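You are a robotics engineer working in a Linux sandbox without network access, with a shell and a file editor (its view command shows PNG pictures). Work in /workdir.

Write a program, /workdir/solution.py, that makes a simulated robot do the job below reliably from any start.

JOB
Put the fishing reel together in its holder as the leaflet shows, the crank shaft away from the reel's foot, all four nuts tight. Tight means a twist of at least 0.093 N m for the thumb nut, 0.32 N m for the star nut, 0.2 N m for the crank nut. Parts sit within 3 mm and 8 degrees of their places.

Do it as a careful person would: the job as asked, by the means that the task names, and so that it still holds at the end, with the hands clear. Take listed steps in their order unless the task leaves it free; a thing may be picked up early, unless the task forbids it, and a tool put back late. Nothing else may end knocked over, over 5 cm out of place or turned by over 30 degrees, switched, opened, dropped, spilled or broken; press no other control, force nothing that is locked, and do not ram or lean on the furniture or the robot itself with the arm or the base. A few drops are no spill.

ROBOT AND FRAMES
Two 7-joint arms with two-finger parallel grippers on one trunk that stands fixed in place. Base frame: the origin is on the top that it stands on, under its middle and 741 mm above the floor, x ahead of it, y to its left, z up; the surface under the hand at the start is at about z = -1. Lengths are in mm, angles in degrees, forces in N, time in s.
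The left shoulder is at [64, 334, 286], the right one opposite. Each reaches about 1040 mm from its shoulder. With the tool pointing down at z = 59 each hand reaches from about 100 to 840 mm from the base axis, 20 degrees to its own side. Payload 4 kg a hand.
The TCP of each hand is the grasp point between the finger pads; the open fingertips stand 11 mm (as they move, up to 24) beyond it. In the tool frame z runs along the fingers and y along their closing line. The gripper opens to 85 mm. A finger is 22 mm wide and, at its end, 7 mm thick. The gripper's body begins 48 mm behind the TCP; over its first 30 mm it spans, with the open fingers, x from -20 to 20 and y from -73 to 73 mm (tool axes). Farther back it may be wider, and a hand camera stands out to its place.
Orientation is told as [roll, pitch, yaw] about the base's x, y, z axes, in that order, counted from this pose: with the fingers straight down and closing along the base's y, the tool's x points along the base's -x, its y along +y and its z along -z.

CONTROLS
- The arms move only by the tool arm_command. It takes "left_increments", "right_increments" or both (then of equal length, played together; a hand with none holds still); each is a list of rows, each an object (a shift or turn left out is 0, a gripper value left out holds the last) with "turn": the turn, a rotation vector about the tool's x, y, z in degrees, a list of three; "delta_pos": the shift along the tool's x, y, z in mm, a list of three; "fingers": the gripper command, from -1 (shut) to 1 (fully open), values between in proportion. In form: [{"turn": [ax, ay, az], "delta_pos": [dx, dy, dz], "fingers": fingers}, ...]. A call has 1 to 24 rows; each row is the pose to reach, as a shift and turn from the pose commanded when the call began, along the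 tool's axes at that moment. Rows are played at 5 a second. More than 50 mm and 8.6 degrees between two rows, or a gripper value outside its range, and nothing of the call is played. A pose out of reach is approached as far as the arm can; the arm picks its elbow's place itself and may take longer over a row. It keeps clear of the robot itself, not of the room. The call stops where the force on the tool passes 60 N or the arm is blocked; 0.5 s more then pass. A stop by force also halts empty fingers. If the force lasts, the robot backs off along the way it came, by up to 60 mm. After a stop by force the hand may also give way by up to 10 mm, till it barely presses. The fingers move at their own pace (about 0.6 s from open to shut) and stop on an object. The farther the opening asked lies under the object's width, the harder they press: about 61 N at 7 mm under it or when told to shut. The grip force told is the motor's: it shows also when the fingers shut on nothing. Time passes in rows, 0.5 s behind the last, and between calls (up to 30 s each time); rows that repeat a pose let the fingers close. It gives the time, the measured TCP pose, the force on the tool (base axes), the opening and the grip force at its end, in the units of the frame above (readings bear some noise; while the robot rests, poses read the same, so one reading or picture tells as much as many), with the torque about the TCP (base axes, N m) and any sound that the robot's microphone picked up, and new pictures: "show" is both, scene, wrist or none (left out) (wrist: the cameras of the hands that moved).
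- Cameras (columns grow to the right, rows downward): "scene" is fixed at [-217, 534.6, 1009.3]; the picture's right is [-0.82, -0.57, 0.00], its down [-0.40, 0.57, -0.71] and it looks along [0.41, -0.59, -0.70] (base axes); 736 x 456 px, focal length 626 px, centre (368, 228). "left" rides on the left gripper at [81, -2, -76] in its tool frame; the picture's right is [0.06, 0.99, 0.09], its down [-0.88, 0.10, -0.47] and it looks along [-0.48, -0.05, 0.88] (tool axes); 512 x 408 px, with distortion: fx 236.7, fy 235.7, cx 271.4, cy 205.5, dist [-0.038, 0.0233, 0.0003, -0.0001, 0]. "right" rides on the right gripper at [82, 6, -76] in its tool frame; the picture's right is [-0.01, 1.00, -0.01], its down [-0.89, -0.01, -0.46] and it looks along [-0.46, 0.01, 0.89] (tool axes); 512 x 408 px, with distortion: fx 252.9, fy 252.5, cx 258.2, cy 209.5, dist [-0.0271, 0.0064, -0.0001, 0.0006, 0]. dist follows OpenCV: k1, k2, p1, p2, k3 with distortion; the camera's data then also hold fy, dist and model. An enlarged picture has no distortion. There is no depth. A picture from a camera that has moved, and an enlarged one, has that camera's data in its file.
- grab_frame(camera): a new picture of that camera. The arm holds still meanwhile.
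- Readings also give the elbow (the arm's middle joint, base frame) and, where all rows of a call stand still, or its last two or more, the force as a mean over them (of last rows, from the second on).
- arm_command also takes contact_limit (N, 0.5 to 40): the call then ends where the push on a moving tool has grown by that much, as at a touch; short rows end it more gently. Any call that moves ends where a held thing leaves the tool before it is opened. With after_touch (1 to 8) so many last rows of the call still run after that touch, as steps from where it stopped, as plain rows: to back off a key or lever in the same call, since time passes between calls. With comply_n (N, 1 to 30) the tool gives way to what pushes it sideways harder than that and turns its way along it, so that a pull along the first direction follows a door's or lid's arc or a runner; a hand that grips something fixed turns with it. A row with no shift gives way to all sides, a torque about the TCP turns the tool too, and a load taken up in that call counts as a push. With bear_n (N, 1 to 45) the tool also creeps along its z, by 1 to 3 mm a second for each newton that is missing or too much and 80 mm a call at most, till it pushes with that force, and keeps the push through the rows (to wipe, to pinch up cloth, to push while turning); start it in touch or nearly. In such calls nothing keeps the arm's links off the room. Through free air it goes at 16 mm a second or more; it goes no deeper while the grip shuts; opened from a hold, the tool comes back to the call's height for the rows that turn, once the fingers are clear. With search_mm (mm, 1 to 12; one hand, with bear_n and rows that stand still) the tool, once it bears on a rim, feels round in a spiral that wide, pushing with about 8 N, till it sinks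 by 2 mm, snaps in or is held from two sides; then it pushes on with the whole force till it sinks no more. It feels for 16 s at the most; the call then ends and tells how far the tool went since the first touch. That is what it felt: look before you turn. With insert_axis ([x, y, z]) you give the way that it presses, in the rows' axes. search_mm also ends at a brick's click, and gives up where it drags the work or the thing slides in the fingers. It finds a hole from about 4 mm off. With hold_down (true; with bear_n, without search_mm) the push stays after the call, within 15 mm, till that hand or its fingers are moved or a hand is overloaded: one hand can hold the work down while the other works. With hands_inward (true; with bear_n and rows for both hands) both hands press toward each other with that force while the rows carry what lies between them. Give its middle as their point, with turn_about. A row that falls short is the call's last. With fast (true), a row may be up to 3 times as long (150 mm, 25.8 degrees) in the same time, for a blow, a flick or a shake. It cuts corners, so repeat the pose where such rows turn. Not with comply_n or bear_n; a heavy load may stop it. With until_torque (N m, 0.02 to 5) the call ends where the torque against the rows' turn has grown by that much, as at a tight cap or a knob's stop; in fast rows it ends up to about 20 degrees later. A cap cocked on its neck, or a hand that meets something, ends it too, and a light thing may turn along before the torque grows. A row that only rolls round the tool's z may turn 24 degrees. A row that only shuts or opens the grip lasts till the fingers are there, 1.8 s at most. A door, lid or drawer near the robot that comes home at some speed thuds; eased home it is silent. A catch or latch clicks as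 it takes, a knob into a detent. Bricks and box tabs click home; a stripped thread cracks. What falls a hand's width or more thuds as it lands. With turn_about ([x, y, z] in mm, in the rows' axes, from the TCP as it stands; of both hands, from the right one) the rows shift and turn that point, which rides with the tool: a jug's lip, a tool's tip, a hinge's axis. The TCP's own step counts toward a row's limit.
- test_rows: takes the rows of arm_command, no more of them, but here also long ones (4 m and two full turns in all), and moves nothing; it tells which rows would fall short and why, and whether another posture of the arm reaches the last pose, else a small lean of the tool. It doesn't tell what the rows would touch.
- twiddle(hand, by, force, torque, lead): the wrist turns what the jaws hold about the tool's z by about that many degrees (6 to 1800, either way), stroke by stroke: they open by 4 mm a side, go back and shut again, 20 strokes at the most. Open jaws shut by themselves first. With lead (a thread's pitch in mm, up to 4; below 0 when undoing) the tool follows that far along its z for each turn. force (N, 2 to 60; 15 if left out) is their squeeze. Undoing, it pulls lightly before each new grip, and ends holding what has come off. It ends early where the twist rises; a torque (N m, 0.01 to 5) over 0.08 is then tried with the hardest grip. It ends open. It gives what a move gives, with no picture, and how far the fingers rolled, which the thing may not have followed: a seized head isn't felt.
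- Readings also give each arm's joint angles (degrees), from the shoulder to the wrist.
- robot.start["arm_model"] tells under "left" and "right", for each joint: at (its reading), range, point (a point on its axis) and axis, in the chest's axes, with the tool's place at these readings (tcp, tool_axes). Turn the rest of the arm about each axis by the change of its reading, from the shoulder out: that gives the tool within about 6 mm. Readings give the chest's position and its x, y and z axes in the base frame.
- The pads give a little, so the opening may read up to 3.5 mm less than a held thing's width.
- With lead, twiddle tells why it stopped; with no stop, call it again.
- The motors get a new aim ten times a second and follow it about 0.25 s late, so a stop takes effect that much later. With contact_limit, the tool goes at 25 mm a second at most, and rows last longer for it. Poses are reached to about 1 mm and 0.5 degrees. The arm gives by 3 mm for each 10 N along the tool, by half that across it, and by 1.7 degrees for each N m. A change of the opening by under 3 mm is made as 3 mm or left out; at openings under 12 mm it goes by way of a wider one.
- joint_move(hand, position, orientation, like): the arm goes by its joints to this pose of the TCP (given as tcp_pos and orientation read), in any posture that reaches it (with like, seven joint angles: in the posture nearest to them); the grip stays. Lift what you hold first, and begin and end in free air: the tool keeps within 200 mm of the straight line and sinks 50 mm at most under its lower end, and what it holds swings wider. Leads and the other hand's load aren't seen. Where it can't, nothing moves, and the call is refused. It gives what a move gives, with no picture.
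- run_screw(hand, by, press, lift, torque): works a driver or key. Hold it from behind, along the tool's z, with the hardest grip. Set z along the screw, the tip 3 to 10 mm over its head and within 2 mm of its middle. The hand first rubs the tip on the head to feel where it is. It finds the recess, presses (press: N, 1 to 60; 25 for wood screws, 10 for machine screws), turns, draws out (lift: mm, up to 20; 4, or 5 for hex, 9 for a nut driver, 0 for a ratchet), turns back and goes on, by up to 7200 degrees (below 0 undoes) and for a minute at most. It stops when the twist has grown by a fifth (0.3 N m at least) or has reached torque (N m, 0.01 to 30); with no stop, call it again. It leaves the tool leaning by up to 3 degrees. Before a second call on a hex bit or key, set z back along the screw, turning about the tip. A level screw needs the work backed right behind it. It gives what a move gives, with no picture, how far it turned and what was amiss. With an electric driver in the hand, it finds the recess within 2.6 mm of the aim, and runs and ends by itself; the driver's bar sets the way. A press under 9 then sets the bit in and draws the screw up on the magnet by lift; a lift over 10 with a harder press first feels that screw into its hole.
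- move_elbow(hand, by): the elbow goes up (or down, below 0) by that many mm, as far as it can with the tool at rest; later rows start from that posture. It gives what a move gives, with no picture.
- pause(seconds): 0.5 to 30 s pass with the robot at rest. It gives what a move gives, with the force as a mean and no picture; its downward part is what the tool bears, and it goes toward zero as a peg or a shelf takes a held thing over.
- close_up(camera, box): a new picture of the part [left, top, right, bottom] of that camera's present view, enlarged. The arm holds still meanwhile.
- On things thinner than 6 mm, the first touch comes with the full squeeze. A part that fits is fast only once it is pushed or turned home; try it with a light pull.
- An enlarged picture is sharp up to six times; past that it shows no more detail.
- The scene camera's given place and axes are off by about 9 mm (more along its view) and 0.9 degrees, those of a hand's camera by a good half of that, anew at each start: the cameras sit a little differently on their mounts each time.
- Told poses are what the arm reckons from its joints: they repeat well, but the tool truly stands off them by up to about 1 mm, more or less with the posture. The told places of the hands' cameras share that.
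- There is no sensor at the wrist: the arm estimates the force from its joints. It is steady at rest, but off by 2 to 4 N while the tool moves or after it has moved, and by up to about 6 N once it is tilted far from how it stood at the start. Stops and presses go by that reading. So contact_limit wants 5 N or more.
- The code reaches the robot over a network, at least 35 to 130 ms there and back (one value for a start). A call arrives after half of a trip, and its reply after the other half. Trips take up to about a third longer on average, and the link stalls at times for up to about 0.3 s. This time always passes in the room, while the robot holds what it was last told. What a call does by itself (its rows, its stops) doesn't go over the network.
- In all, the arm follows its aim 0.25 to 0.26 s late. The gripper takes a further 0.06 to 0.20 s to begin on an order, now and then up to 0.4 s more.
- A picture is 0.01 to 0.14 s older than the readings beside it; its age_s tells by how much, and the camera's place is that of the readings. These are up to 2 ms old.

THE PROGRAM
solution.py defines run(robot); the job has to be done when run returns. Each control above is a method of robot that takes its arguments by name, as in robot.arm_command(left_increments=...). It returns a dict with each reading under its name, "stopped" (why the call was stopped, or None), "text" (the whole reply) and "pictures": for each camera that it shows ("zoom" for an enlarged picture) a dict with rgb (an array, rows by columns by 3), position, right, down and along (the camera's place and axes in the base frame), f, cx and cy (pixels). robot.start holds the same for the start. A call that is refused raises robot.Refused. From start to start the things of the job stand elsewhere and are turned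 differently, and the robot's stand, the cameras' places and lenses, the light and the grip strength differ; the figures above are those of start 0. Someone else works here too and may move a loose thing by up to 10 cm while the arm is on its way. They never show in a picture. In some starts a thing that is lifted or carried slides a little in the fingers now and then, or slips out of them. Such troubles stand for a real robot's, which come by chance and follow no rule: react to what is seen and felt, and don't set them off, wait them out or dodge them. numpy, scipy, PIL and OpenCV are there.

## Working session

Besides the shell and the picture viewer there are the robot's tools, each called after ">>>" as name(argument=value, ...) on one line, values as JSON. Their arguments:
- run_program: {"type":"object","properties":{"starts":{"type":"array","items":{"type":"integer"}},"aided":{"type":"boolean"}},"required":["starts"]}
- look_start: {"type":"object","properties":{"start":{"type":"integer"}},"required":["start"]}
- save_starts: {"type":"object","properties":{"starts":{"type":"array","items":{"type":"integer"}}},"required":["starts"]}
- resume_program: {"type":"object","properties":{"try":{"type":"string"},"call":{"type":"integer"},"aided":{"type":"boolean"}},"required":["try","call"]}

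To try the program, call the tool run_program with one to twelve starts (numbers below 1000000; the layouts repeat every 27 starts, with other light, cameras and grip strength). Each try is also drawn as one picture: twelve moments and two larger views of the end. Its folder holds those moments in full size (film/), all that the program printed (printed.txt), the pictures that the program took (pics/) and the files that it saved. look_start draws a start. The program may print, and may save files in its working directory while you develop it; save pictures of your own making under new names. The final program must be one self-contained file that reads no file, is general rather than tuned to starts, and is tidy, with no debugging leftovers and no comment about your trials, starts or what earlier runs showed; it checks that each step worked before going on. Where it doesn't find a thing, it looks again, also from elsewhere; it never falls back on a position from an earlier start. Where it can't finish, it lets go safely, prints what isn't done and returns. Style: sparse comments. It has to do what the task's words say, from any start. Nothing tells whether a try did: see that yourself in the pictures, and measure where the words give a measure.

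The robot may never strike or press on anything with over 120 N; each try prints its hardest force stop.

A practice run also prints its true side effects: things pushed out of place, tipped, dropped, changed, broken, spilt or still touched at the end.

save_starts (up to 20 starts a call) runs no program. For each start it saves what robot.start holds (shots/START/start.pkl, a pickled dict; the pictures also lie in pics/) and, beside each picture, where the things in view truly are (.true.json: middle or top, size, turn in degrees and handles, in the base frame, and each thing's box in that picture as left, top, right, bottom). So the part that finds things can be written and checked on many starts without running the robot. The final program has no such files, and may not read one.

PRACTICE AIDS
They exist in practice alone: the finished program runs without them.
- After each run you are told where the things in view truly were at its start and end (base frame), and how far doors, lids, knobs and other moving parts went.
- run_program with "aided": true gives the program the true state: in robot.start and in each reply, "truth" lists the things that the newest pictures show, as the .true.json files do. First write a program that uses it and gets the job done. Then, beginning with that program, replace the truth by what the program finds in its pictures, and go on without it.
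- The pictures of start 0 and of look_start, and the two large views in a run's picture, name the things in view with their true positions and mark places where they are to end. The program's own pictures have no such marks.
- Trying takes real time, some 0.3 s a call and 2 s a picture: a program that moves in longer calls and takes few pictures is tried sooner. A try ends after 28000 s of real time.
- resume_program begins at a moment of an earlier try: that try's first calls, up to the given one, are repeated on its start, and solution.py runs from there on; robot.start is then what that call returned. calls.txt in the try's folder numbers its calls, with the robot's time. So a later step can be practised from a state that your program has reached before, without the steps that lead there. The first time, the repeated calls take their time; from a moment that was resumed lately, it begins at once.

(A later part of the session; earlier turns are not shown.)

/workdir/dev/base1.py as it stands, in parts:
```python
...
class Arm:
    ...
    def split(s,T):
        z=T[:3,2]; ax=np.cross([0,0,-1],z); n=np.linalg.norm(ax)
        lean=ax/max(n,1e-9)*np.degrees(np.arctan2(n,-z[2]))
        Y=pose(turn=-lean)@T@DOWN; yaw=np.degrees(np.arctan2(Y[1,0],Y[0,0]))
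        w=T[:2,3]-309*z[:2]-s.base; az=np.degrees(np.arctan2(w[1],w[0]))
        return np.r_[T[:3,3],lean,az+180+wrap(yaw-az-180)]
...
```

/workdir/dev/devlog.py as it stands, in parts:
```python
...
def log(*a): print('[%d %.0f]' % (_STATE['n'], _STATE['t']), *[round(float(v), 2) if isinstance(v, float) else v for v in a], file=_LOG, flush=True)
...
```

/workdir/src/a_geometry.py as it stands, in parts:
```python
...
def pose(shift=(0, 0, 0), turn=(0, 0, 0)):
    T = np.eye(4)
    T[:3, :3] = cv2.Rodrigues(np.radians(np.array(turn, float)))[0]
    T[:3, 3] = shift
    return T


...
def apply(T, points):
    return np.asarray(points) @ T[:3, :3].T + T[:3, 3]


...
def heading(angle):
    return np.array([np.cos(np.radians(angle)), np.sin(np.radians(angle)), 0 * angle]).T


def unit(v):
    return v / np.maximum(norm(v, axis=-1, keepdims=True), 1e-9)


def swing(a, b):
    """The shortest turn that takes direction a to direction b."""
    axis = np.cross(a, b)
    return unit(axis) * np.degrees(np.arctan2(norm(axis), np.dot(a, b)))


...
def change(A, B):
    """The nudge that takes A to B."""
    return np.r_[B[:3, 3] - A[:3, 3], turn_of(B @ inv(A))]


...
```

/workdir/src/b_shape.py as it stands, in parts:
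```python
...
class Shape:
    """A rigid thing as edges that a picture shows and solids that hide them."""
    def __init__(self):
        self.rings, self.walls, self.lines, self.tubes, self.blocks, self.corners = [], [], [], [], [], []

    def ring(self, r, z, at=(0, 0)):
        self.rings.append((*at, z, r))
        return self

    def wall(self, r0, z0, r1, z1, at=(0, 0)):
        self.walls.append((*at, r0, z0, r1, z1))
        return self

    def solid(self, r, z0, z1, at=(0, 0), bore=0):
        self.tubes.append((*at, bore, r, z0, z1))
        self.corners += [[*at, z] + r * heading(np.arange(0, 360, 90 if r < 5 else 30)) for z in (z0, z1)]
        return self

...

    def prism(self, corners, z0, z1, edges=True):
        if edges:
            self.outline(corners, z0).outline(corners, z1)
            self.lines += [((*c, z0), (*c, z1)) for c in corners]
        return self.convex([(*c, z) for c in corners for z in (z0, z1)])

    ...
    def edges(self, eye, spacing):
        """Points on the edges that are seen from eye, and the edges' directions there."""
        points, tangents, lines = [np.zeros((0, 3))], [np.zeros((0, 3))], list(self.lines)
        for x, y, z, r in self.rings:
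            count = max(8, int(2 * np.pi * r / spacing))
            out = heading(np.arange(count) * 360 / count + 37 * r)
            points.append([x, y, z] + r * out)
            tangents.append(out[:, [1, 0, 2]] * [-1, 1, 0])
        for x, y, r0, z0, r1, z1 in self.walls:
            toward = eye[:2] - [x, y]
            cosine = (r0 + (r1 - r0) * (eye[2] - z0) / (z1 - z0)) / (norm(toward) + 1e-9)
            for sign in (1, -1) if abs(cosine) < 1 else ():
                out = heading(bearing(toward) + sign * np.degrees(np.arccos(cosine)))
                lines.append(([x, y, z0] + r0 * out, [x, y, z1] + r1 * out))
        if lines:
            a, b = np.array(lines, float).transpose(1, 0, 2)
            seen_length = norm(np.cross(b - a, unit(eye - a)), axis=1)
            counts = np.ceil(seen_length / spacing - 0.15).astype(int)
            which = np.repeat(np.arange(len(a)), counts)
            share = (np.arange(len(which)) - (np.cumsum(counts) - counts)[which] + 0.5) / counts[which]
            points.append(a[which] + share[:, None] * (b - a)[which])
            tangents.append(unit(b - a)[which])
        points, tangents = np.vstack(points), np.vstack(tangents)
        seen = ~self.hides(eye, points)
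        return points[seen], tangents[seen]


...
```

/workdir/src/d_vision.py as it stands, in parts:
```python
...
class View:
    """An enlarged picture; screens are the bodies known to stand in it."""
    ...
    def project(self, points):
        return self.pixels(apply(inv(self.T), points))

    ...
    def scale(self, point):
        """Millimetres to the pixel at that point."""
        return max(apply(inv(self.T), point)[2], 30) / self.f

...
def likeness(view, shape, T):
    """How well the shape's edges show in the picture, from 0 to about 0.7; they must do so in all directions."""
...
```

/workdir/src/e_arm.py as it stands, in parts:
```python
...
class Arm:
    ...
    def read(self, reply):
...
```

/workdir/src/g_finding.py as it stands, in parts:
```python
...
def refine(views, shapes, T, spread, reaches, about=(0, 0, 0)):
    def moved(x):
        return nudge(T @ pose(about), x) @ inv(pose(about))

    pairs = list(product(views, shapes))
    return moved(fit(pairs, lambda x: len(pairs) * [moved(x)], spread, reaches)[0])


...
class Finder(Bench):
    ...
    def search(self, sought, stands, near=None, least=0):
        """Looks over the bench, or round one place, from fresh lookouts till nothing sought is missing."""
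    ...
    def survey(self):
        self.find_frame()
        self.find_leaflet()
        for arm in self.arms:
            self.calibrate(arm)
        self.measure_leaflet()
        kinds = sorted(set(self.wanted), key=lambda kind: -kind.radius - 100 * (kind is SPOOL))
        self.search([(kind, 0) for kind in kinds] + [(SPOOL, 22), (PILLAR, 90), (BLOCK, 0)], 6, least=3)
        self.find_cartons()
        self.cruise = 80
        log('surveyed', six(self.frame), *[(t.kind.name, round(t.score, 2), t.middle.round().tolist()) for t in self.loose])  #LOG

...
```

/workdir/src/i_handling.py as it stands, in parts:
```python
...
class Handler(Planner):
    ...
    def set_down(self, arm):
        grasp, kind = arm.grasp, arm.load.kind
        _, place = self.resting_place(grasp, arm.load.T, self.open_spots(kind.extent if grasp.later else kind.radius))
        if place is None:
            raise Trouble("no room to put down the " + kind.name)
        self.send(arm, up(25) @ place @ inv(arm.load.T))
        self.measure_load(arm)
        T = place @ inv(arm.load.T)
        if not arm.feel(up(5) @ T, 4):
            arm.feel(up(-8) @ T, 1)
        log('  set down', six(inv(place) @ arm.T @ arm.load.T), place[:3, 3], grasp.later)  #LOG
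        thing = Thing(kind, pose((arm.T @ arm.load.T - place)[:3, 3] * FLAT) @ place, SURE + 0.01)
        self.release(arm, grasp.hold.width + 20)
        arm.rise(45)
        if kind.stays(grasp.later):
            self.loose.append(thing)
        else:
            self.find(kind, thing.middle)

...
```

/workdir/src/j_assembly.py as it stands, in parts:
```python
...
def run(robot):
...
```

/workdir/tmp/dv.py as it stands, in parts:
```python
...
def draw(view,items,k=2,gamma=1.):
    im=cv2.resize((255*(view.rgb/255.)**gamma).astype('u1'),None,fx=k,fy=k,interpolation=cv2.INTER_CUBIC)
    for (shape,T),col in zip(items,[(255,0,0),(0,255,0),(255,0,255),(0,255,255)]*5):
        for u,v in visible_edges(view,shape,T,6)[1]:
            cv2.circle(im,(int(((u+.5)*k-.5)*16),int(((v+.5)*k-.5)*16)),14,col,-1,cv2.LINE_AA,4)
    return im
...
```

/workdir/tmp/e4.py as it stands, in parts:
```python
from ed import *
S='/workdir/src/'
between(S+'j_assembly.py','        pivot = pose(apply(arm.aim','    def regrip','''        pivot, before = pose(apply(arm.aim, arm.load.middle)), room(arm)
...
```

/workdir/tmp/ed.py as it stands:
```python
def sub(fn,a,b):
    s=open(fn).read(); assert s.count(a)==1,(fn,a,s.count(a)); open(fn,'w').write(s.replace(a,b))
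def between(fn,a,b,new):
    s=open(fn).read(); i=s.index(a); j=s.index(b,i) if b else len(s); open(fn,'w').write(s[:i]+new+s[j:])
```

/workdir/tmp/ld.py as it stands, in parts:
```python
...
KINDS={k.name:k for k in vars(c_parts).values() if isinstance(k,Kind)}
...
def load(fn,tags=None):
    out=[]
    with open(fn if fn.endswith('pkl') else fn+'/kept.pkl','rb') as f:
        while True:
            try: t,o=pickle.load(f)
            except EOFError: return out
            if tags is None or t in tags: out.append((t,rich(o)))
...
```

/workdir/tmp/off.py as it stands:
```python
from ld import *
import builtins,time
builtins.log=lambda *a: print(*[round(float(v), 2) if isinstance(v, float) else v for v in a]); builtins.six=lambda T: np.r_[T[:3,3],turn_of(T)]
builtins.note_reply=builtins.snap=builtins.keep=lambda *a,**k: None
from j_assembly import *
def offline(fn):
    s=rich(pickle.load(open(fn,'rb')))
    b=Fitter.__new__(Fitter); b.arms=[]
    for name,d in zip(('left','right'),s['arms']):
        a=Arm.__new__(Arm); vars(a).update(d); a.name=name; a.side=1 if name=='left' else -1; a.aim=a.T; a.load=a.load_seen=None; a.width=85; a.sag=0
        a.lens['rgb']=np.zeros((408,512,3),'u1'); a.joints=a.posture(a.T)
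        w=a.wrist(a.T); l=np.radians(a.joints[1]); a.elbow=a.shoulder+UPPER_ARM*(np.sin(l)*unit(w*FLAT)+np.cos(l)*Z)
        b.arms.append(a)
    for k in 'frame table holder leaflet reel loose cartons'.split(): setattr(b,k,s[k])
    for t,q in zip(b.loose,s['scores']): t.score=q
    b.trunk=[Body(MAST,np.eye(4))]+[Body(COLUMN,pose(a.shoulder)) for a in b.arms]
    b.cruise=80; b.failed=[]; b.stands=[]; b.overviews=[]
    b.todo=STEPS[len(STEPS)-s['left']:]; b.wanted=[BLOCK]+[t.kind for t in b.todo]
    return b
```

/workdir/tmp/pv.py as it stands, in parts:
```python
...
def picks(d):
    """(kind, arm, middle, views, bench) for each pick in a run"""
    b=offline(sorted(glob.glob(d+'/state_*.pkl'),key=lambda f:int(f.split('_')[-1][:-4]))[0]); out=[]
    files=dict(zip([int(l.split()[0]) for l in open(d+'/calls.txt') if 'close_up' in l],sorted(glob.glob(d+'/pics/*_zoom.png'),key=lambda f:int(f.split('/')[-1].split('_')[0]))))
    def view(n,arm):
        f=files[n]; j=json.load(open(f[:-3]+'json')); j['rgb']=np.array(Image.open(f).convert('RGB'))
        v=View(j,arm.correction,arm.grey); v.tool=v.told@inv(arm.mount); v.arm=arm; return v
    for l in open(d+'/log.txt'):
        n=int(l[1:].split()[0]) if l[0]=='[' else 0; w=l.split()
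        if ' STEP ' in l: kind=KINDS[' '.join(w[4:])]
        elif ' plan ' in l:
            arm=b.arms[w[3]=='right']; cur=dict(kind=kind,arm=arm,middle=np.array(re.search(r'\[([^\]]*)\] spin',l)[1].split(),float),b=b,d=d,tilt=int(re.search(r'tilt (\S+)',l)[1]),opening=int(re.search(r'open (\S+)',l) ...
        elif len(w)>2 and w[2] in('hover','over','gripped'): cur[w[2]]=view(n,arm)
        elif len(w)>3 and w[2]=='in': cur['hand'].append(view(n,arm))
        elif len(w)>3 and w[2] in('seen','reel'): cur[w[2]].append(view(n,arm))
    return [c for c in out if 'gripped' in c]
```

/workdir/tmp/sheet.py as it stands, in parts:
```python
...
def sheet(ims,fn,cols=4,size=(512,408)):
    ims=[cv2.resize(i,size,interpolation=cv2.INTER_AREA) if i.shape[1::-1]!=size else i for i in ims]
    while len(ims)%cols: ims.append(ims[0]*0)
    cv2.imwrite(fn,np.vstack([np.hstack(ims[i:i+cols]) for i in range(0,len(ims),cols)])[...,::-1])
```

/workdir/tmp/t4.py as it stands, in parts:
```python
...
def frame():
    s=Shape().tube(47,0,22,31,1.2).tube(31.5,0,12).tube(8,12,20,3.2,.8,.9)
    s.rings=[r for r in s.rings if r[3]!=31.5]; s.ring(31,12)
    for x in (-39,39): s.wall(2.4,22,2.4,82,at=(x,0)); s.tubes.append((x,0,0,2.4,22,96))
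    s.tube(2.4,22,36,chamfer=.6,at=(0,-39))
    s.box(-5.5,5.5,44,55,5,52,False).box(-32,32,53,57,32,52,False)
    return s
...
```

```bash
cd /workdir && cat > tmp/ev.py <<'EOF'
"""ev.py run... : notable events, short"""
import sys,re,os
import numpy as np
W=int(os.environ.get('W',150)); N=int(os.environ.get('N',25))
def short(l):
    l=re.sub(r'(-?\d+\.\d)\d+',r'\1',l); l=re.sub(r'\.0?(?=[ \],])','',l); l=re.sub(r'\s+',' ',l).replace('[ ','[').replace(' ]',']')
    return l.replace('; the commanded pose is now the measured one','').replace('out of reach, approached as far as the arm can','SHORT').replace(' (1 is at the shoulder)','')[:W]
for d in sys.argv[1:]:
    print('==',d); out=[]; held=None; frame=None; last={}
    for l in open(d+'/log.txt'):
        if 'surveyed' in l: frame=np.array(re.search(r'surveyed \[([^\]]*)\]',l)[1].split(),float)
        if ' TRUE ' in l:
            if 'was []' in l or frame is None: continue
            m=re.search(r'TRUE ([a-z ]+) \[([^\]]*)\]',l); c=np.array(m[2].split(),float)
            if np.linalg.norm(c[:2]-frame[:2])<45 or c[2]>frame[2]+22 and 'carton' not in l: continue
            if m[1] in last and np.linalg.norm(c-last[m[1]])<25: continue
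            last[m[1]]=c
            if 'down' in last and np.linalg.norm((c-last['down'])[:2])<25: continue
            out.append(short(l))
        elif 'set down' in l: last['down']=np.array(re.findall(r'\[([^\]]*)\]',l)[2].split(),float)
        elif 'SLID' in l:
            x=np.array(re.findall(r'\[([^\]]*)\]',l)[1].split(),float)
            if np.linalg.norm(x)>2: out.append(short(l))
        elif re.search('TROUBLE|RETRY|UNSEEN|tight route|relay|  > |END|REFUSED|GONE',l) and 'TOUCH' not in l: out.append(short(l))
    print('\n'.join(out[:N])+('\n... %d more'%(len(out)-N) if len(out)>N else ''))
EOF
python3 tmp/ev.py runs/022_start{1,3,4,5,14}; grep -E "crank nut" runs/022_start7/log.txt | grep -E "suspect|surveyed" | cut -c1-100 | head -20; ls runs/022_start7/snaps | grep crank
```

```text
== runs/022_start1
[309 359] plan left spool [165 -122.5 28.9] slant 21 spin 53.9 tilt 9 later 0 open 20 cost 5.1 relay 
[344 419] SLID spool 0.4 0.5 [-0.5 0 4.2 -0.1 0.7 -0.1] 
[345 419] TRUE line spool [456 -21 34] yaw 42 tilt 0 was [[468, 11, 91], [457, -21, 51]] 
[390 472] plan left bridge plate [48.6 -182.6 28.8] slant 0.2 spin 180 tilt -11.7 later 0 open 22 cost 5.6 relay 
[413 505] TRUE bridge plate [116 -159 33] yaw -30 tilt 1 was [[146, -161, 90], [115, -159, 53]] 
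[436 537] SLID bridge plate 0.7 0.7 [-0.5 -0 6.1 -0.1 2.7 -0.1] 
[444 544] RETRY 21.3 
[685 890] > stopped in row 3 (right hand): the torque grew by the amount asked 
[758 989] > stopped in row 3 (right hand): the torque grew by the amount asked 
[819 1095] plan right star nut [271.9 -373.9 3.6] slant 0.1 spin 120 tilt -12 later 0 open 56 cost 5.7 relay 
[840 1123] TRUE star nut [171 41 27] yaw 0 tilt 3 was [[171, 41, 114], [171, 41, 85]] 
[842 1125] SLID star nut 0.5 0.5 [-2.4 0 1.6 0 -4.1 0.3] 
[1113 1565] END 50.8 rss 245 
== runs/022_start3
[594 734] TRUE thumb nut [559 -208 3] yaw 55 tilt 0 was [[551, -119, 3]] 
[595 737] TROUBLE the thumb nut has moved 
[878 1217] > stopped in row 10 (right hand): the torque grew by the amount asked 
[993 1372] RETRY 4.4 
[1002 1378] RETRY 4.3 
[1007 1381] SLID crank nut 0.1 0.1 [0.1 0 -0.6 0.2 -1.9 0] 
[1011 1384] SLID crank nut 0.1 0.1 [0.5 -0 -0 -0.3 2.4 -0] 
[1011 1384] RETRY 5.3 
[1013 1386] SLID crank nut 0.1 0.1 [-0.9 0 0.4 0.3 -2.9 0] 
[1020 1391] RETRY 4.5 
[1029 1398] RETRY 5.1 
[1038 1404] RETRY 4.8 
[1047 1410] RETRY 4.6 
[1052 1413] SLID crank nut 0.1 0.1 [0.1 -0.1 0.7 -0.5 2.7 -0.5] 
[1056 1417] RETRY 6.4 
[1058 1418] SLID crank nut 0.1 0.1 [-1.4 -0.2 2 0 0.4 0] 
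[1061 1420] SLID crank nut 0.1 0.1 [-0.5 -0 0.2 0.4 -1.8 0.3] 
[1065 1423] RETRY 3.3 
[1070 1426] SLID crank nut 0.4 0.1 [-6.4 0.2 -1.7 -0.3 6.9 0] 
[1074 1430] RETRY 4.5 
[1083 1437] RETRY 4.1 
[1092 1444] SLID crank nut 0.3 0.1 [0.4 -0 -0 -0.1 -2.7 -0] 
[1183 1611] END 51.9 rss 235 
== runs/022_start4
[346 386] plan left pillar [419.8 -201.4 -2.9] slant 90 spin 90 tilt -90 later 90 open 26 cost 29.8 relay 
[350 392] TRUE line spool [433 -300 26] yaw 23 tilt 19 was [[471, -244, 26]] 
[372 433] TRUE spacer pillar [133 -175 21] yaw 121 tilt 90 was [[184, -247, 11], [158, -176, 72]] 
[378 443] plan left pillar [133.4 -174.8 -2.9] slant 90 spin 90 tilt -45 later 0 open 26 cost 9.8 relay 
[419 503] TRUE spacer pillar [216 -185 11] yaw -94 tilt 180 was [[132, -155, 16], [133, -156, 11]] 
[419 505] > heard: thud | stopped (left hand): the held thing left the tool 
[420 506] TROUBLE the left arm was held up on its way 
[442 526] TRUE line spool [418 -320 25] yaw 23 tilt 22 was [[423, -313, 25], [421, -317, 25]] 
[557 675] SLID bridge plate 0.7 0.7 [0.2 -0.1 0.2 -0.2 -2 -0] 
[591 717] SLID small gear 0.7 0.4 [0.1 -0 -0 -0 -0.1 -4.2] 
[672 812] plan right gear cover [267.1 -526.3 5.5] slant 0.1 spin 240 tilt -12.1 later 0 open 34 cost 6 relay 
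[692 839] TRUE gear cover [474 -356 10] yaw -150 tilt 0 was [[474, -355, 85], [474, -356, 30]] 
[714 867] SLID gear cover 0.6 0.6 [-0 -0 0.9 0 -0.3 -3.1] 
[834 1073] plan left thumb nut [145.6 -326.7 -1.4] slant 0 spin 180 tilt -25 later 0 open 32 cost 7.7 relay 
[852 1101] tight route left 0.2 [-71.6 691.8 42.1 -23.6 7.9 0 71.7] [-75.6 397.1 45.6 24.2 -6.2 0 -103.9] 
[862 1118] TRUE thumb nut [292 -56 25] yaw -17 tilt 2 was [[233, -55, -2], [298, -64, 79]] 
[965 1306] plan left star nut [348.1 -363.6 -2.4] slant 0 spin 60 tilt 11.9 later 0 open 56 cost 5.9 relay 
[995 1358] TRUE star nut [131 -176 22] yaw -120 tilt 3 was [[142, -146, 126], [137, -160, 73]] 
[997 1360] SLID star nut 0.6 0.5 [2.2 -0 1.7 -0.3 2.9 0.1] 
[1017 1394] > stopped in row 5 (left hand): the held thing left the tool 
[1017 1394] TROUBLE the star nut did not come up 
[1099 1527] > stopped in row 8 (left hand): the torque grew by the amount asked 
[1289 1838] END 73.3 rss 255 
== runs/022_start5
[275 298] plan left pillar [496.6 -283.2 14.1] slant 0 spin 165 tilt 11.9 later 0 open 26 cost 6.5 relay 
[333 380] plan right pillar [483.3 -13.2 -0.2] slant 90 spin 270 tilt -45 later 0 open 26 cost 12.7 relay 
[633 779] plan right gear cover [167.2 -539.5 6.8] slant 0.2 spin 60 tilt -12.1 later 0 open 34 cost 6.1 relay 
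[674 838] TRUE gear cover [205 -47 12] yaw 120 tilt 1 was [[206, -48, 90], [205, -48, 32]] 
[724 915] tight route left 0.5 [-68.8 621.5 172.8 0.3 0.4 -0 72.8] [-30 235 410 0 0 -0 0] 
[859 1140] TRUE thumb nut [133 -151 1] yaw -34 tilt 0 was [[174, -223, 1]] 
[860 1142] TROUBLE the thumb nut has moved 
[1009 1381] plan right star nut [257.2 -448.8 0.2] slant 0 spin 120 tilt -12 later 0 open 56 cost 6.1 relay 
[1046 1434] TRUE star nut [225 -65 25] yaw -120 tilt 0 was [[224, -65, 112], [224, -65, 83]] 
[1108 1536] > stopped in row 9 (left hand): the torque grew by the amount asked 
[1164 1634] plan right crank [292.3 -387.6 9.5] slant 0.2 spin 0 tilt -12 later 0 open 32 cost 6.7 relay 
[1255 1771] plan right crank nut [359.4 -443.7 2.9] slant 0 spin 165 tilt -11.9 later 0 open 34 cost 5.2 relay 
[1293 1822] TRUE crank nut [244 -84 27] yaw -82 tilt 0 was [[244, -85, 114], [243, -85, 85]] 
[1421 2041] END 72.3 rss 239 
== runs/022_start14
[479 668] plan right drag collar [-80.8 -83.4 0.1] slant 0 spin 45 tilt -25 later 0 open 29 cost 8.4 relay 
[504 709] TRUE drag collar [292 -128 26] yaw 4 tilt 0 was [[292, -128, 80]] 
[532 754] TRUE drag collar [212 -112 0] yaw 4 tilt 0 was [[292, -128, 26], [292, -128, 0]] 
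[533 756] TROUBLE the drag collar has moved 
[678 968] > stopped in row 4 (left hand): the torque grew by the amount asked 
[683 976] > stopped in row 6 (left hand): the torque grew by the amount asked 
[1029 1530] plan left crank nut [115 -244.9 -0.6] slant 0 spin 240 tilt -12 later 0 open 34 cost 6.7 relay 
[1061 1598] TRUE crank nut [154 -86 24] yaw -107 tilt 1 was [[159, -162, 84], [195, -84, 88]] 
[1184 1800] END 51.3 rss 233 
[183 220]     suspect crank nut 0 0.40748268 0.45 [ 139.11 -426.59   -1.17]
[257 286] surveyed [ 239.18 -262.19    6.44   -0.03   -0.03  -94.77] ('spool', 0.59, [124.0, -194.0,
[582 752]     suspect crank nut 0 0.4433061 0.41 [ 137.93 -429.83    8.46]
[583 752]     suspect crank nut 0 0.3363731 0.29 [ 181.   -532.47   16.12]
[586 752]     suspect crank nut 90 0.43852988 0.32 [ 135.96 -425.9    -0.28]
[589 752]     suspect crank nut 180 0.51597196 0.45 [ 136.76 -427.51    3.92]
0536_hovercrank_nut.jpg
0566_hovercrank_nut.jpg
0598_hovercrank_nut.jpg
0600_overcrank_nut.jpg
0629_hovercrank_nut.jpg
0633_hovercrank_nut.jpg
0635_overcrank_nut.jpg
0640_gripcrank_nut.jpg
```

```bash
cd /workdir && cat tmp/sheet.py; cat > tmp/sh.py <<'EOF'
"""sh.py out cols width files... : contact sheet with names"""
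import sys,cv2,numpy as np
out,cols,w=sys.argv[1],int(sys.argv[2]),int(sys.argv[3]); ims=[]
for f in sys.argv[4:]:
    im=cv2.imread(f); im=cv2.resize(im,(w,int(w*.8)),interpolation=cv2.INTER_AREA); p=f.split('/')
    cv2.putText(im,(p[-3].split('start')[-1]+':' if len(p)>2 else '')+p[-1][:-4],(3,13),0,.45,(0,255,255),1); ims.append(im)
while len(ims)%cols: ims.append(ims[0]*0)
cv2.imwrite(out,np.vstack([np.hstack(ims[i:i+cols]) for i in range(0,len(ims),cols)]))
EOF
grep -A22 "STEP 13" runs/022_start3/log.txt | grep -vE "hop|TRUE" | cut -c1-200; python3 tmp/sh.py tmp/a.png 3 480 $(ls runs/022_start3/snaps/*crank_nut* | head -4) runs/022_start7/snaps/{0536_hover,0600_over}crank_nut.jpg
```

```text
import numpy as np,cv2
def sheet(ims,fn,cols=4,size=(512,408)):
    ims=[cv2.resize(i,size,interpolation=cv2.INTER_AREA) if i.shape[1::-1]!=size else i for i in ims]
    while len(ims)%cols: ims.append(ims[0]*0)
    cv2.imwrite(fn,np.vstack([np.hstack(ims[i:i+cols]) for i in range(0,len(ims),cols)])[...,::-1])
[948 1309] STEP 13 crank nut
[948 1309]  plan left crank nut [ 285.16 -265.81    4.39] slant 0.04 spin 105 tilt 0 later 0 open 34 cost 1.4 
[970 1343]   hover 0.35 [ 2.53 -7.86  0.37 -0.05  0.04  0.  ]
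[972 1346]   gap 1.69
[972 1346]   over 0.22 [-0.29 -0.07 -0.05  0.   -0.15 -0.  ] z 0.52 | true [-2.4  7.7  0.3] yaw -0 tilt 0
[977 1351]   gripped 20.0 0.14 [ 0.92 -0.38  0.05 -1.06 -0.4  -0.05] bias [ 0.09 -0.    0.79 -0.44  2.98 -0.02] at [ 0.99 -0.21 18.73]
```

View /workdir/tmp/a.png

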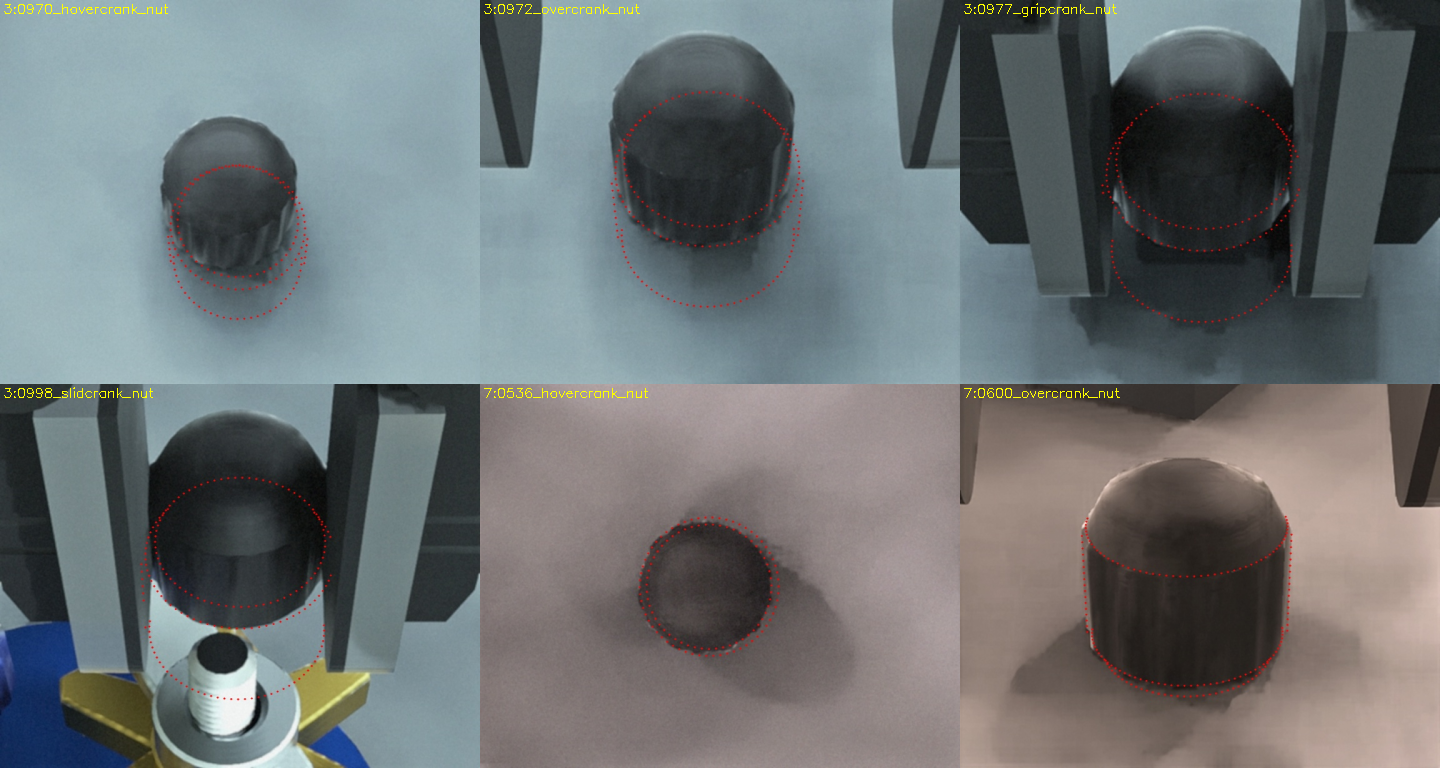

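```bash
cd /workdir/tmp && cat > rv.py <<'EOF'
from off import *
import re,json,glob
from PIL import Image
np.set_printoptions(precision=2,suppress=True,linewidth=200)
class Run:
    def __init__(s,d):
        s.d=d='/workdir/runs/'+d; s.states=sorted(glob.glob(d+'/state_*.pkl'),key=lambda f:int(f.split('_')[-1][:-4])); s.b=offline(s.states[0])
        s.calls={int(l.split()[0]):l for l in open(d+'/calls.txt') if 'close_up' in l}
        s.files=dict(zip(s.calls,sorted(glob.glob(d+'/pics/*_zoom.png'),key=lambda f:int(f.split('/')[-1].split('_')[0]))))
        s.lines=open(d+'/log.txt').read().split('\n')
    def at(s,n): return offline([f for f in s.states if int(f.split('_')[-1][:-4])<=n][-1])
    def view(s,n,arm):
        arm=s.b.arms[arm=='right']; f=s.files[n]; j=json.load(open(f[:-3]+'json')); j['rgb']=np.array(Image.open(f).convert('RGB'))
        v=View(j,arm.correction,arm.grey); v.tool=v.told@inv(arm.mount); v.arm=arm; v.n=n; return v
    def picks(s,name=None):
        out=[]; cur=None
        for l in s.lines:
            if not l.startswith('['): continue
            n=int(l[1:].split()[0]); w=l.split()
            m=re.search(r' plan (\w+) ([a-z ]+) \[([^\]]*)\] slant (\S+) spin (\S+) tilt (\S+) later (\S+) open (\S+)',l)
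            if m:
                cur=dict(kind=KINDS[m[2]],arm=m[1],middle=np.array(m[3].split(),float),slant=float(m[4]),tilt=float(m[6]),opening=float(m[8]),hand=[],seen=[],reel=[],run=s)
                if name in (None,m[2]): out.append(cur)
                else: cur=None
            elif cur and len(w)>2:
                if w[2] in('hover','over','gripped'): cur[w[2]]=s.view(n,cur['arm'])
                elif w[2]=='in': cur['hand'].append(s.view(n,cur['arm']))
                elif w[2] in('seen','reel'): cur[w[2]].append(s.view(n,cur['arm']))
        return out
EOF
cat dv.py | head -20; python3 - <<'EOF'
import json,glob
for f in glob.glob('/workdir/shots/[37]/pics/*.true.json'):
    t=json.load(open(f)); t=t['things'] if isinstance(t,dict) else t
    for x in t:
        if x['name']=='crank nut': print(f,x)
EOF
grep -E "crank nut|hover|over|gripped" ../runs/022_start7/log.txt | awk -F'[][ ]' '$2>528' | cut -c1-150
```

```text
import sys,pickle; sys.path[:0]=['/workdir/src','/workdir/tmp']
from d_vision import *
from sheet import sheet
np.set_printoptions(precision=2,suppress=True,linewidth=170)
def draw(view,items,k=2,gamma=1.):
    im=cv2.resize((255*(view.rgb/255.)**gamma).astype('u1'),None,fx=k,fy=k,interpolation=cv2.INTER_CUBIC)
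    for (shape,T),col in zip(items,[(255,0,0),(0,255,0),(255,0,255),(0,255,255)]*5):
        for u,v in visible_edges(view,shape,T,6)[1]:
            cv2.circle(im,(int(((u+.5)*k-.5)*16),int(((v+.5)*k-.5)*16)),14,col,-1,cv2.LINE_AA,4)
    return im
def ortho(view,T,z,half,s):
    g=(np.arange(int(2*half*s))+.5)/s-half
    X,Y=np.meshgrid(g,-g)
    return sample(view.rgb,view.project(apply(T,np.stack([X,Y,X*0+z],-1))))
from scipy.ndimage import maximum_filter
def grads(v):
    if not hasattr(v,'gx'):
        v.gx=cv2.Sobel(v.smooth,-1,1,0,ksize=1)/2; v.gy=cv2.Sobel(v.smooth,-1,0,1,ksize=1)/2
    return v.gx,v.gy
def evidence(v,P,tan):
/workdir/shots/3/pics/000_scene.true.json {'name': 'crank nut', 'centre': [285.0, -266.0, 5.0], 'size': [20.0, 20.0, 17.0], 'yaw': 76.0, 'tilt': 0, 'foot_top_z': [-4.0, 13.0], 'box': [391, 344, 402, 356]}
/workdir/shots/3/pics/000_right.true.json {'name': 'crank nut', 'centre': [285.0, -266.0, 5.0], 'size': [20.0, 20.0, 17.0], 'yaw': 76.0, 'tilt': 0, 'foot_top_z': [-4.0, 13.0], 'box': [190, 23, 207, 41]}
/workdir/shots/3/pics/000_left.true.json {'name': 'crank nut', 'centre': [285.0, -266.0, 5.0], 'size': [20.0, 20.0, 17.0], 'yaw': 76.0, 'tilt': 0, 'foot_top_z': [-4.0, 13.0]}
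[529 677]  plan left crank nut [ 139.11 -426.59   -1.17] slant 0.02 spin 30 tilt 25.02 later 0 open 34 cost 10.89 relay
[536 686]   hover 0.4 [-1.74 -0.35 13.16 -0.   -0.01 -0.  ]
[536 686]  plan right crank nut [ 137.37 -426.94   11.99] slant 0.03 spin 75 tilt -44.98 later 0 open 34 cost 9.15 relay
[566 742]   hover 0.16 [-0.42  0.47 -6.57 -0.03  0.01 -0.  ]
[566 742]   stand right [-60.   220.   360.44   0.     0.    -0.     0.  ] 37 ['crank nut']
[582 752]     suspect crank nut 0 0.4433061 0.41 [ 137.93 -429.83    8.46]
[583 752]     suspect crank nut 0 0.3363731 0.29 [ 181.   -532.47   16.12]
[586 752]     suspect crank nut 90 0.43852988 0.32 [ 135.96 -425.9    -0.28]
[589 752]     suspect crank nut 180 0.51597196 0.45 [ 136.76 -427.51    3.92]
[589 752]  plan right crank nut [ 136.76 -427.51    3.92] slant 156.8 spin 63.59 tilt 178.2 later 156.8 open 34 cost 28.34 relay
[598 768]   hover 0.39 [ 3.51 -4.3  -2.26 -0.14  0.19  0.1 ]
[600 771]   over 0.41 [ -4.38   7.86  -5.38 -20.19 -11.41  -0.1 ] z 13.65 | true [-0.5  0.9  3.4] yaw -0 tilt 0
[602 774]   TROUBLE the fingers met something beside the crank nut
[604 776]  plan left crank nut [ 137.5  -426.89   -4.41] slant 179.8 spin 150 tilt -134.8 later 90 open 34 cost 31.83 relay
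[629 843]   hover 0.4 [-0.29  1.08 -0.29  0.07  0.02  0.  ]
[630 843]  plan left crank nut [ 137.21 -425.8    -4.7 ] slant 179.78 spin 150 tilt -154.78 later 179.78 open 34 cost 35.07 relay
[633 870]   hover 0.62 [-0.4  -0.31 -0.06  0.   -0.    0.  ]
[635 872]   over 0.46 [ 0.11 -0.32 -0.12 -0.15 -0.05 -0.1 ] z 13.18 | true [0.1 0.4 3.9] yaw -0 tilt 0
[640 877]   gripped 19.7 0.32 [ 0.72  0.95  0.04 -0.32  0.25 -1.42] bias [ 0.27  0.1   0.01 -0.39  1.55 -1.46] at [-5.75  0.34 20.73]
[643 894]       TRUE crank nut [ 190. -398.  140.] yaw 166.0 tilt 13 was []
[644 895]       TRUE crank nut [ 218. -380.  215.] yaw -174.0 tilt 20 was [[190.0, -398.0, 140.0]]
[649 903]       TRUE crank nut [ 232. -251.  278.] yaw -167.0 tilt 20 was []
[650 905]       TRUE crank nut [ 194. -158.  218.] yaw 166.0 tilt 8 was []
[651 908]       TRUE crank nut [164. -89. 173.] yaw 146.0 tilt 1 was [[194.0, -158.0, 218.0]]
[652 910]       TRUE crank nut [142. -45. 143.] yaw 134.0 tilt 7 was [[164.0, -89.0, 173.0]]
[653 912]       TRUE crank nut [119.  -1. 113.] yaw 121.0 tilt 13 was [[142.0, -45.0, 143.0]]
[656 919]       TRUE crank nut [ 93. -42. 279.] yaw 174.0 tilt 15 was []
[657 920]       TRUE crank nut [ 94. -82. 203.] yaw 161.0 tilt 10 was [[142.0, -45.0, 143.0], [93.0, -42.0, 279.0]]
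[658 922]       TRUE crank nut [  91. -125.  128.] yaw 148.0 tilt 6 was [[142.0, -45.0, 143.0], [94.0, -82.0, 203.0]]
[659 924]       TRUE crank nut [  86. -154.   77.] yaw 139.0 tilt 2 was [[91.0, -125.0, 128.0]]
[660 925]       TRUE crank nut [  80. -183.   29.] yaw 131.0 tilt 1 was [[86.0, -154.0, 77.0]]
[665 932]       TRUE crank nut [  80. -182.   -1.] yaw 131.0 tilt 0 was [[86.0, -154.0, 77.0], [80.0, -183.0, 29.0]]
[687 971]   hover 0.46 [ 0.05 -0.12  0.18 -0.04  0.14  0.  ]
[689 973]   over 0.54 [-0.26 -0.24  0.26 -0.4   0.09  0.01] z -0.12 | true [0.3 0.3 0.7] yaw 0 tilt 0
[694 979]   gripped 18.0 0.53 [ 0.39  0.08  0.04  0.67 -0.16  1.34] bias [-0.06  0.01  0.07 -0.   -0.12 -0.  ] at [-3.99  0.18 18.35]
[725 1029]   hover 0.49 [-1.86  0.61 -0.4  -0.08  0.07 -0.  ]
[727 1031]   over 0.46 [ 0.06 -0.05  0.29  0.06  0.3  -0.04] z -0.07 | true [ 0.9 -0.1  0.6] yaw 0 tilt 0
[732 1038]   gripped 18.0 0.56 [ 0.39  0.93 -0.01 -0.32  0.43 -0.62] bias [ 0.17 -0.01 -0.18  0.05  0.26  0.09] at [-3.58  0.29 18.44]
[753 1072]   TROUBLE the small gear cannot be gripped where it is
[753 1072]   TROUBLE the small gear cannot be gripped where it is
[753 1072]   TROUBLE the small gear cannot be gripped where it is
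[753 1072]   TROUBLE the small gear cannot be gripped where it is
[753 1072]   TROUBLE the small gear cannot be gripped where it is
```

```bash
cd /workdir/tmp && cat > t41.py <<'EOF'
from rv import *
r=Run('022_start7'); b=r.b
vs=[r.view(n,a) for n,a in((566,'right'),(598,'right'),(600,'right'),(629,'left'),(633,'left'),(635,'left'))]
T=pose((137.1,-426,b.table))
s=Shape().ring(9.8,0).ring(9.6,13).wall(10,0,10,13).solid(9.5,0,13)
for z in (15,17,19,20): s.ring(np.sqrt(max(10.2**2-(z-10)**2,.1)),z)
ims=[]
for v in vs:
    im=draw(v,[(s,T)],2,.6); u,w=v.project(apply(T,(0,0,9)))*2; h=int(2*19/v.scale(T[:3,3]))
    im=cv2.getRectSubPix(im,(2*h,2*h),(float(u),float(w)))[::-1,::-1]; ims.append(im); print(np.degrees(np.arccos(unit(v.eye-T[:3,3])[2])))
sheet(ims,'a.png',3,(440,440))
EOF
python3 t41.py
```

```text
61.80217973007335
45.639802024853076
56.44465806612479
20.87902063152746
0.34812574713548733
9.504487275363394
```

View /workdir/tmp/a.png

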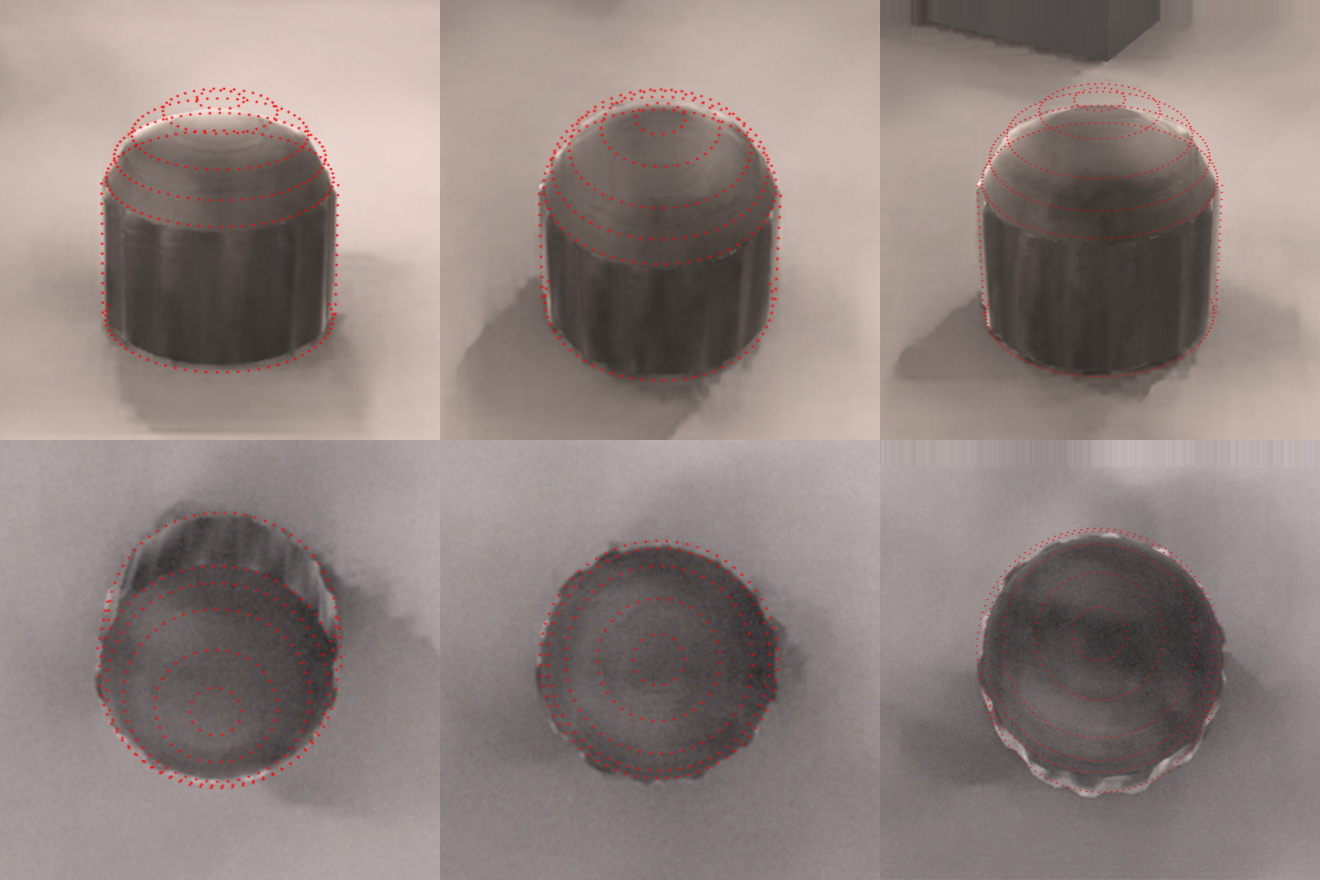

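```bash
cd /workdir/tmp && cat > e5.py <<'EOF'
from ed import *
S='/workdir/src/'
sub(S+'b_shape.py','''        self.rings, self.walls, self.lines, self.tubes, self.blocks, self.corners = [], [], [], [], [], []
''','''        self.rings, self.walls, self.domes, self.lines = [], [], [], []
        self.tubes, self.blocks, self.corners = [], [], []
''')
sub(S+'b_shape.py','''    def prism(self''','''    def dome(self, r, z0, z1):
        radius = (r * r / (z1 - z0) + z1 - z0) / 2
        self.domes.append((radius, z1 - radius, z0))
        for z in np.linspace(z0, z1, 5)[1:-1]:
            self.solid(np.sqrt((z1 - z) * (2 * radius + z - z1)), z0, z)
        self.corners.append([z1 * Z])
        return self.ring(r, z0)

    def prism(self''')
sub(S+'b_shape.py','''        for x, y, r0, z0, r1, z1 in self.walls:''','''        for r, z, z0 in self.domes:
            toward = unit(eye - z * Z)
            out = apply(pose(turn=swing(Z, toward)), heading(np.arange(0, 360, np.degrees(spacing / r))))
            out = unit(out + toward * r / norm(eye - z * Z))
            out = out[z + r * out[:, 2] > z0]
            points.append(z * Z + r * out)
            tangents.append(np.cross(out, toward))
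        for x, y, r0, z0, r1, z1 in self.walls:''')
EOF
python3 e5.py; cat > t42.py <<'EOF'
from rv import *
groups=[]
for d in ('022_start1','022_start3','022_start4','022_start5','022_start14','022_start7'):
    r=Run(d); P=r.picks('crank nut')
    if d.endswith('7'):
        groups.append((r,[r.view(n,'right') for n in (566,598,600)],pose((137.1,-426,r.b.table)))); continue
    for p in P:
        groups.append((r,[p[k] for k in('hover','over') if k in p],pose((*p['middle'][:2],r.b.table))))
def shape(p): return Shape().ring(p[0],p[1]).wall(p[2],1,p[2],p[4]-.1).solid(9.3,.5,p[4]).dome(p[3],p[4],p[5])
def score(p,show=False):
    s=shape(p); out=[]
    for r,vs,T in groups:
        T=refine(vs,[s],T,(2,2,.02,.1,.1,.1),(2,1,.5)); out.append([likeness(v,s,T) for v in vs])
        if show:
            T2=refine(vs,[s],T,(2,2,2,.1,.1,.1),(1,.5,.5)); print(r.d[-8:],np.round(out[-1],2),change(T,T2)[:3])
    return np.mean(sum(out,[]))
p=np.array([9.5,.6,9.7,9.4,12.7,17.7]); best=score(p); print(best)
for step in(.3,.15):
  for rep in range(2):
    for i in range(6):
        for sg in(1,-1):
            q=p.copy(); q[i]+=sg*step; v=score(q)
            if v>best+.001: best,p=v,q; break
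  print(p,best)
score(p,True)
EOF
time python3 t42.py
```

```text
0.46405556598933384
[ 9.8  0.6 10.   9.4 12.7 18. ] 0.48440120346786664
[ 9.95  0.45  9.85  9.55 12.7  18.15] 0.5029922079436628
2_start1 [0.42 0.45] [0.53 0.09 0.84]
2_start3 [0.39 0.5 ] [ 0.15 -0.52  0.7 ]
2_start4 [0.4  0.47] [ 0.11 -0.29  0.44]
2_start5 [0.57 0.53] [ 0.17 -0.05  0.23]
2_start5 [0.49 0.56] [ 0.13 -0.08  0.23]
_start14 [0.61 0.62] [0.29 0.63 0.91]
_start14 [0.51 0.5 ] [ 0.09 -0.33  0.72]
2_start7 [0.54 0.51 0.49] [-0.02  0.05 -0.04]
real	0m6.222s
user	0m6.063s
sys	0m0.059s
```

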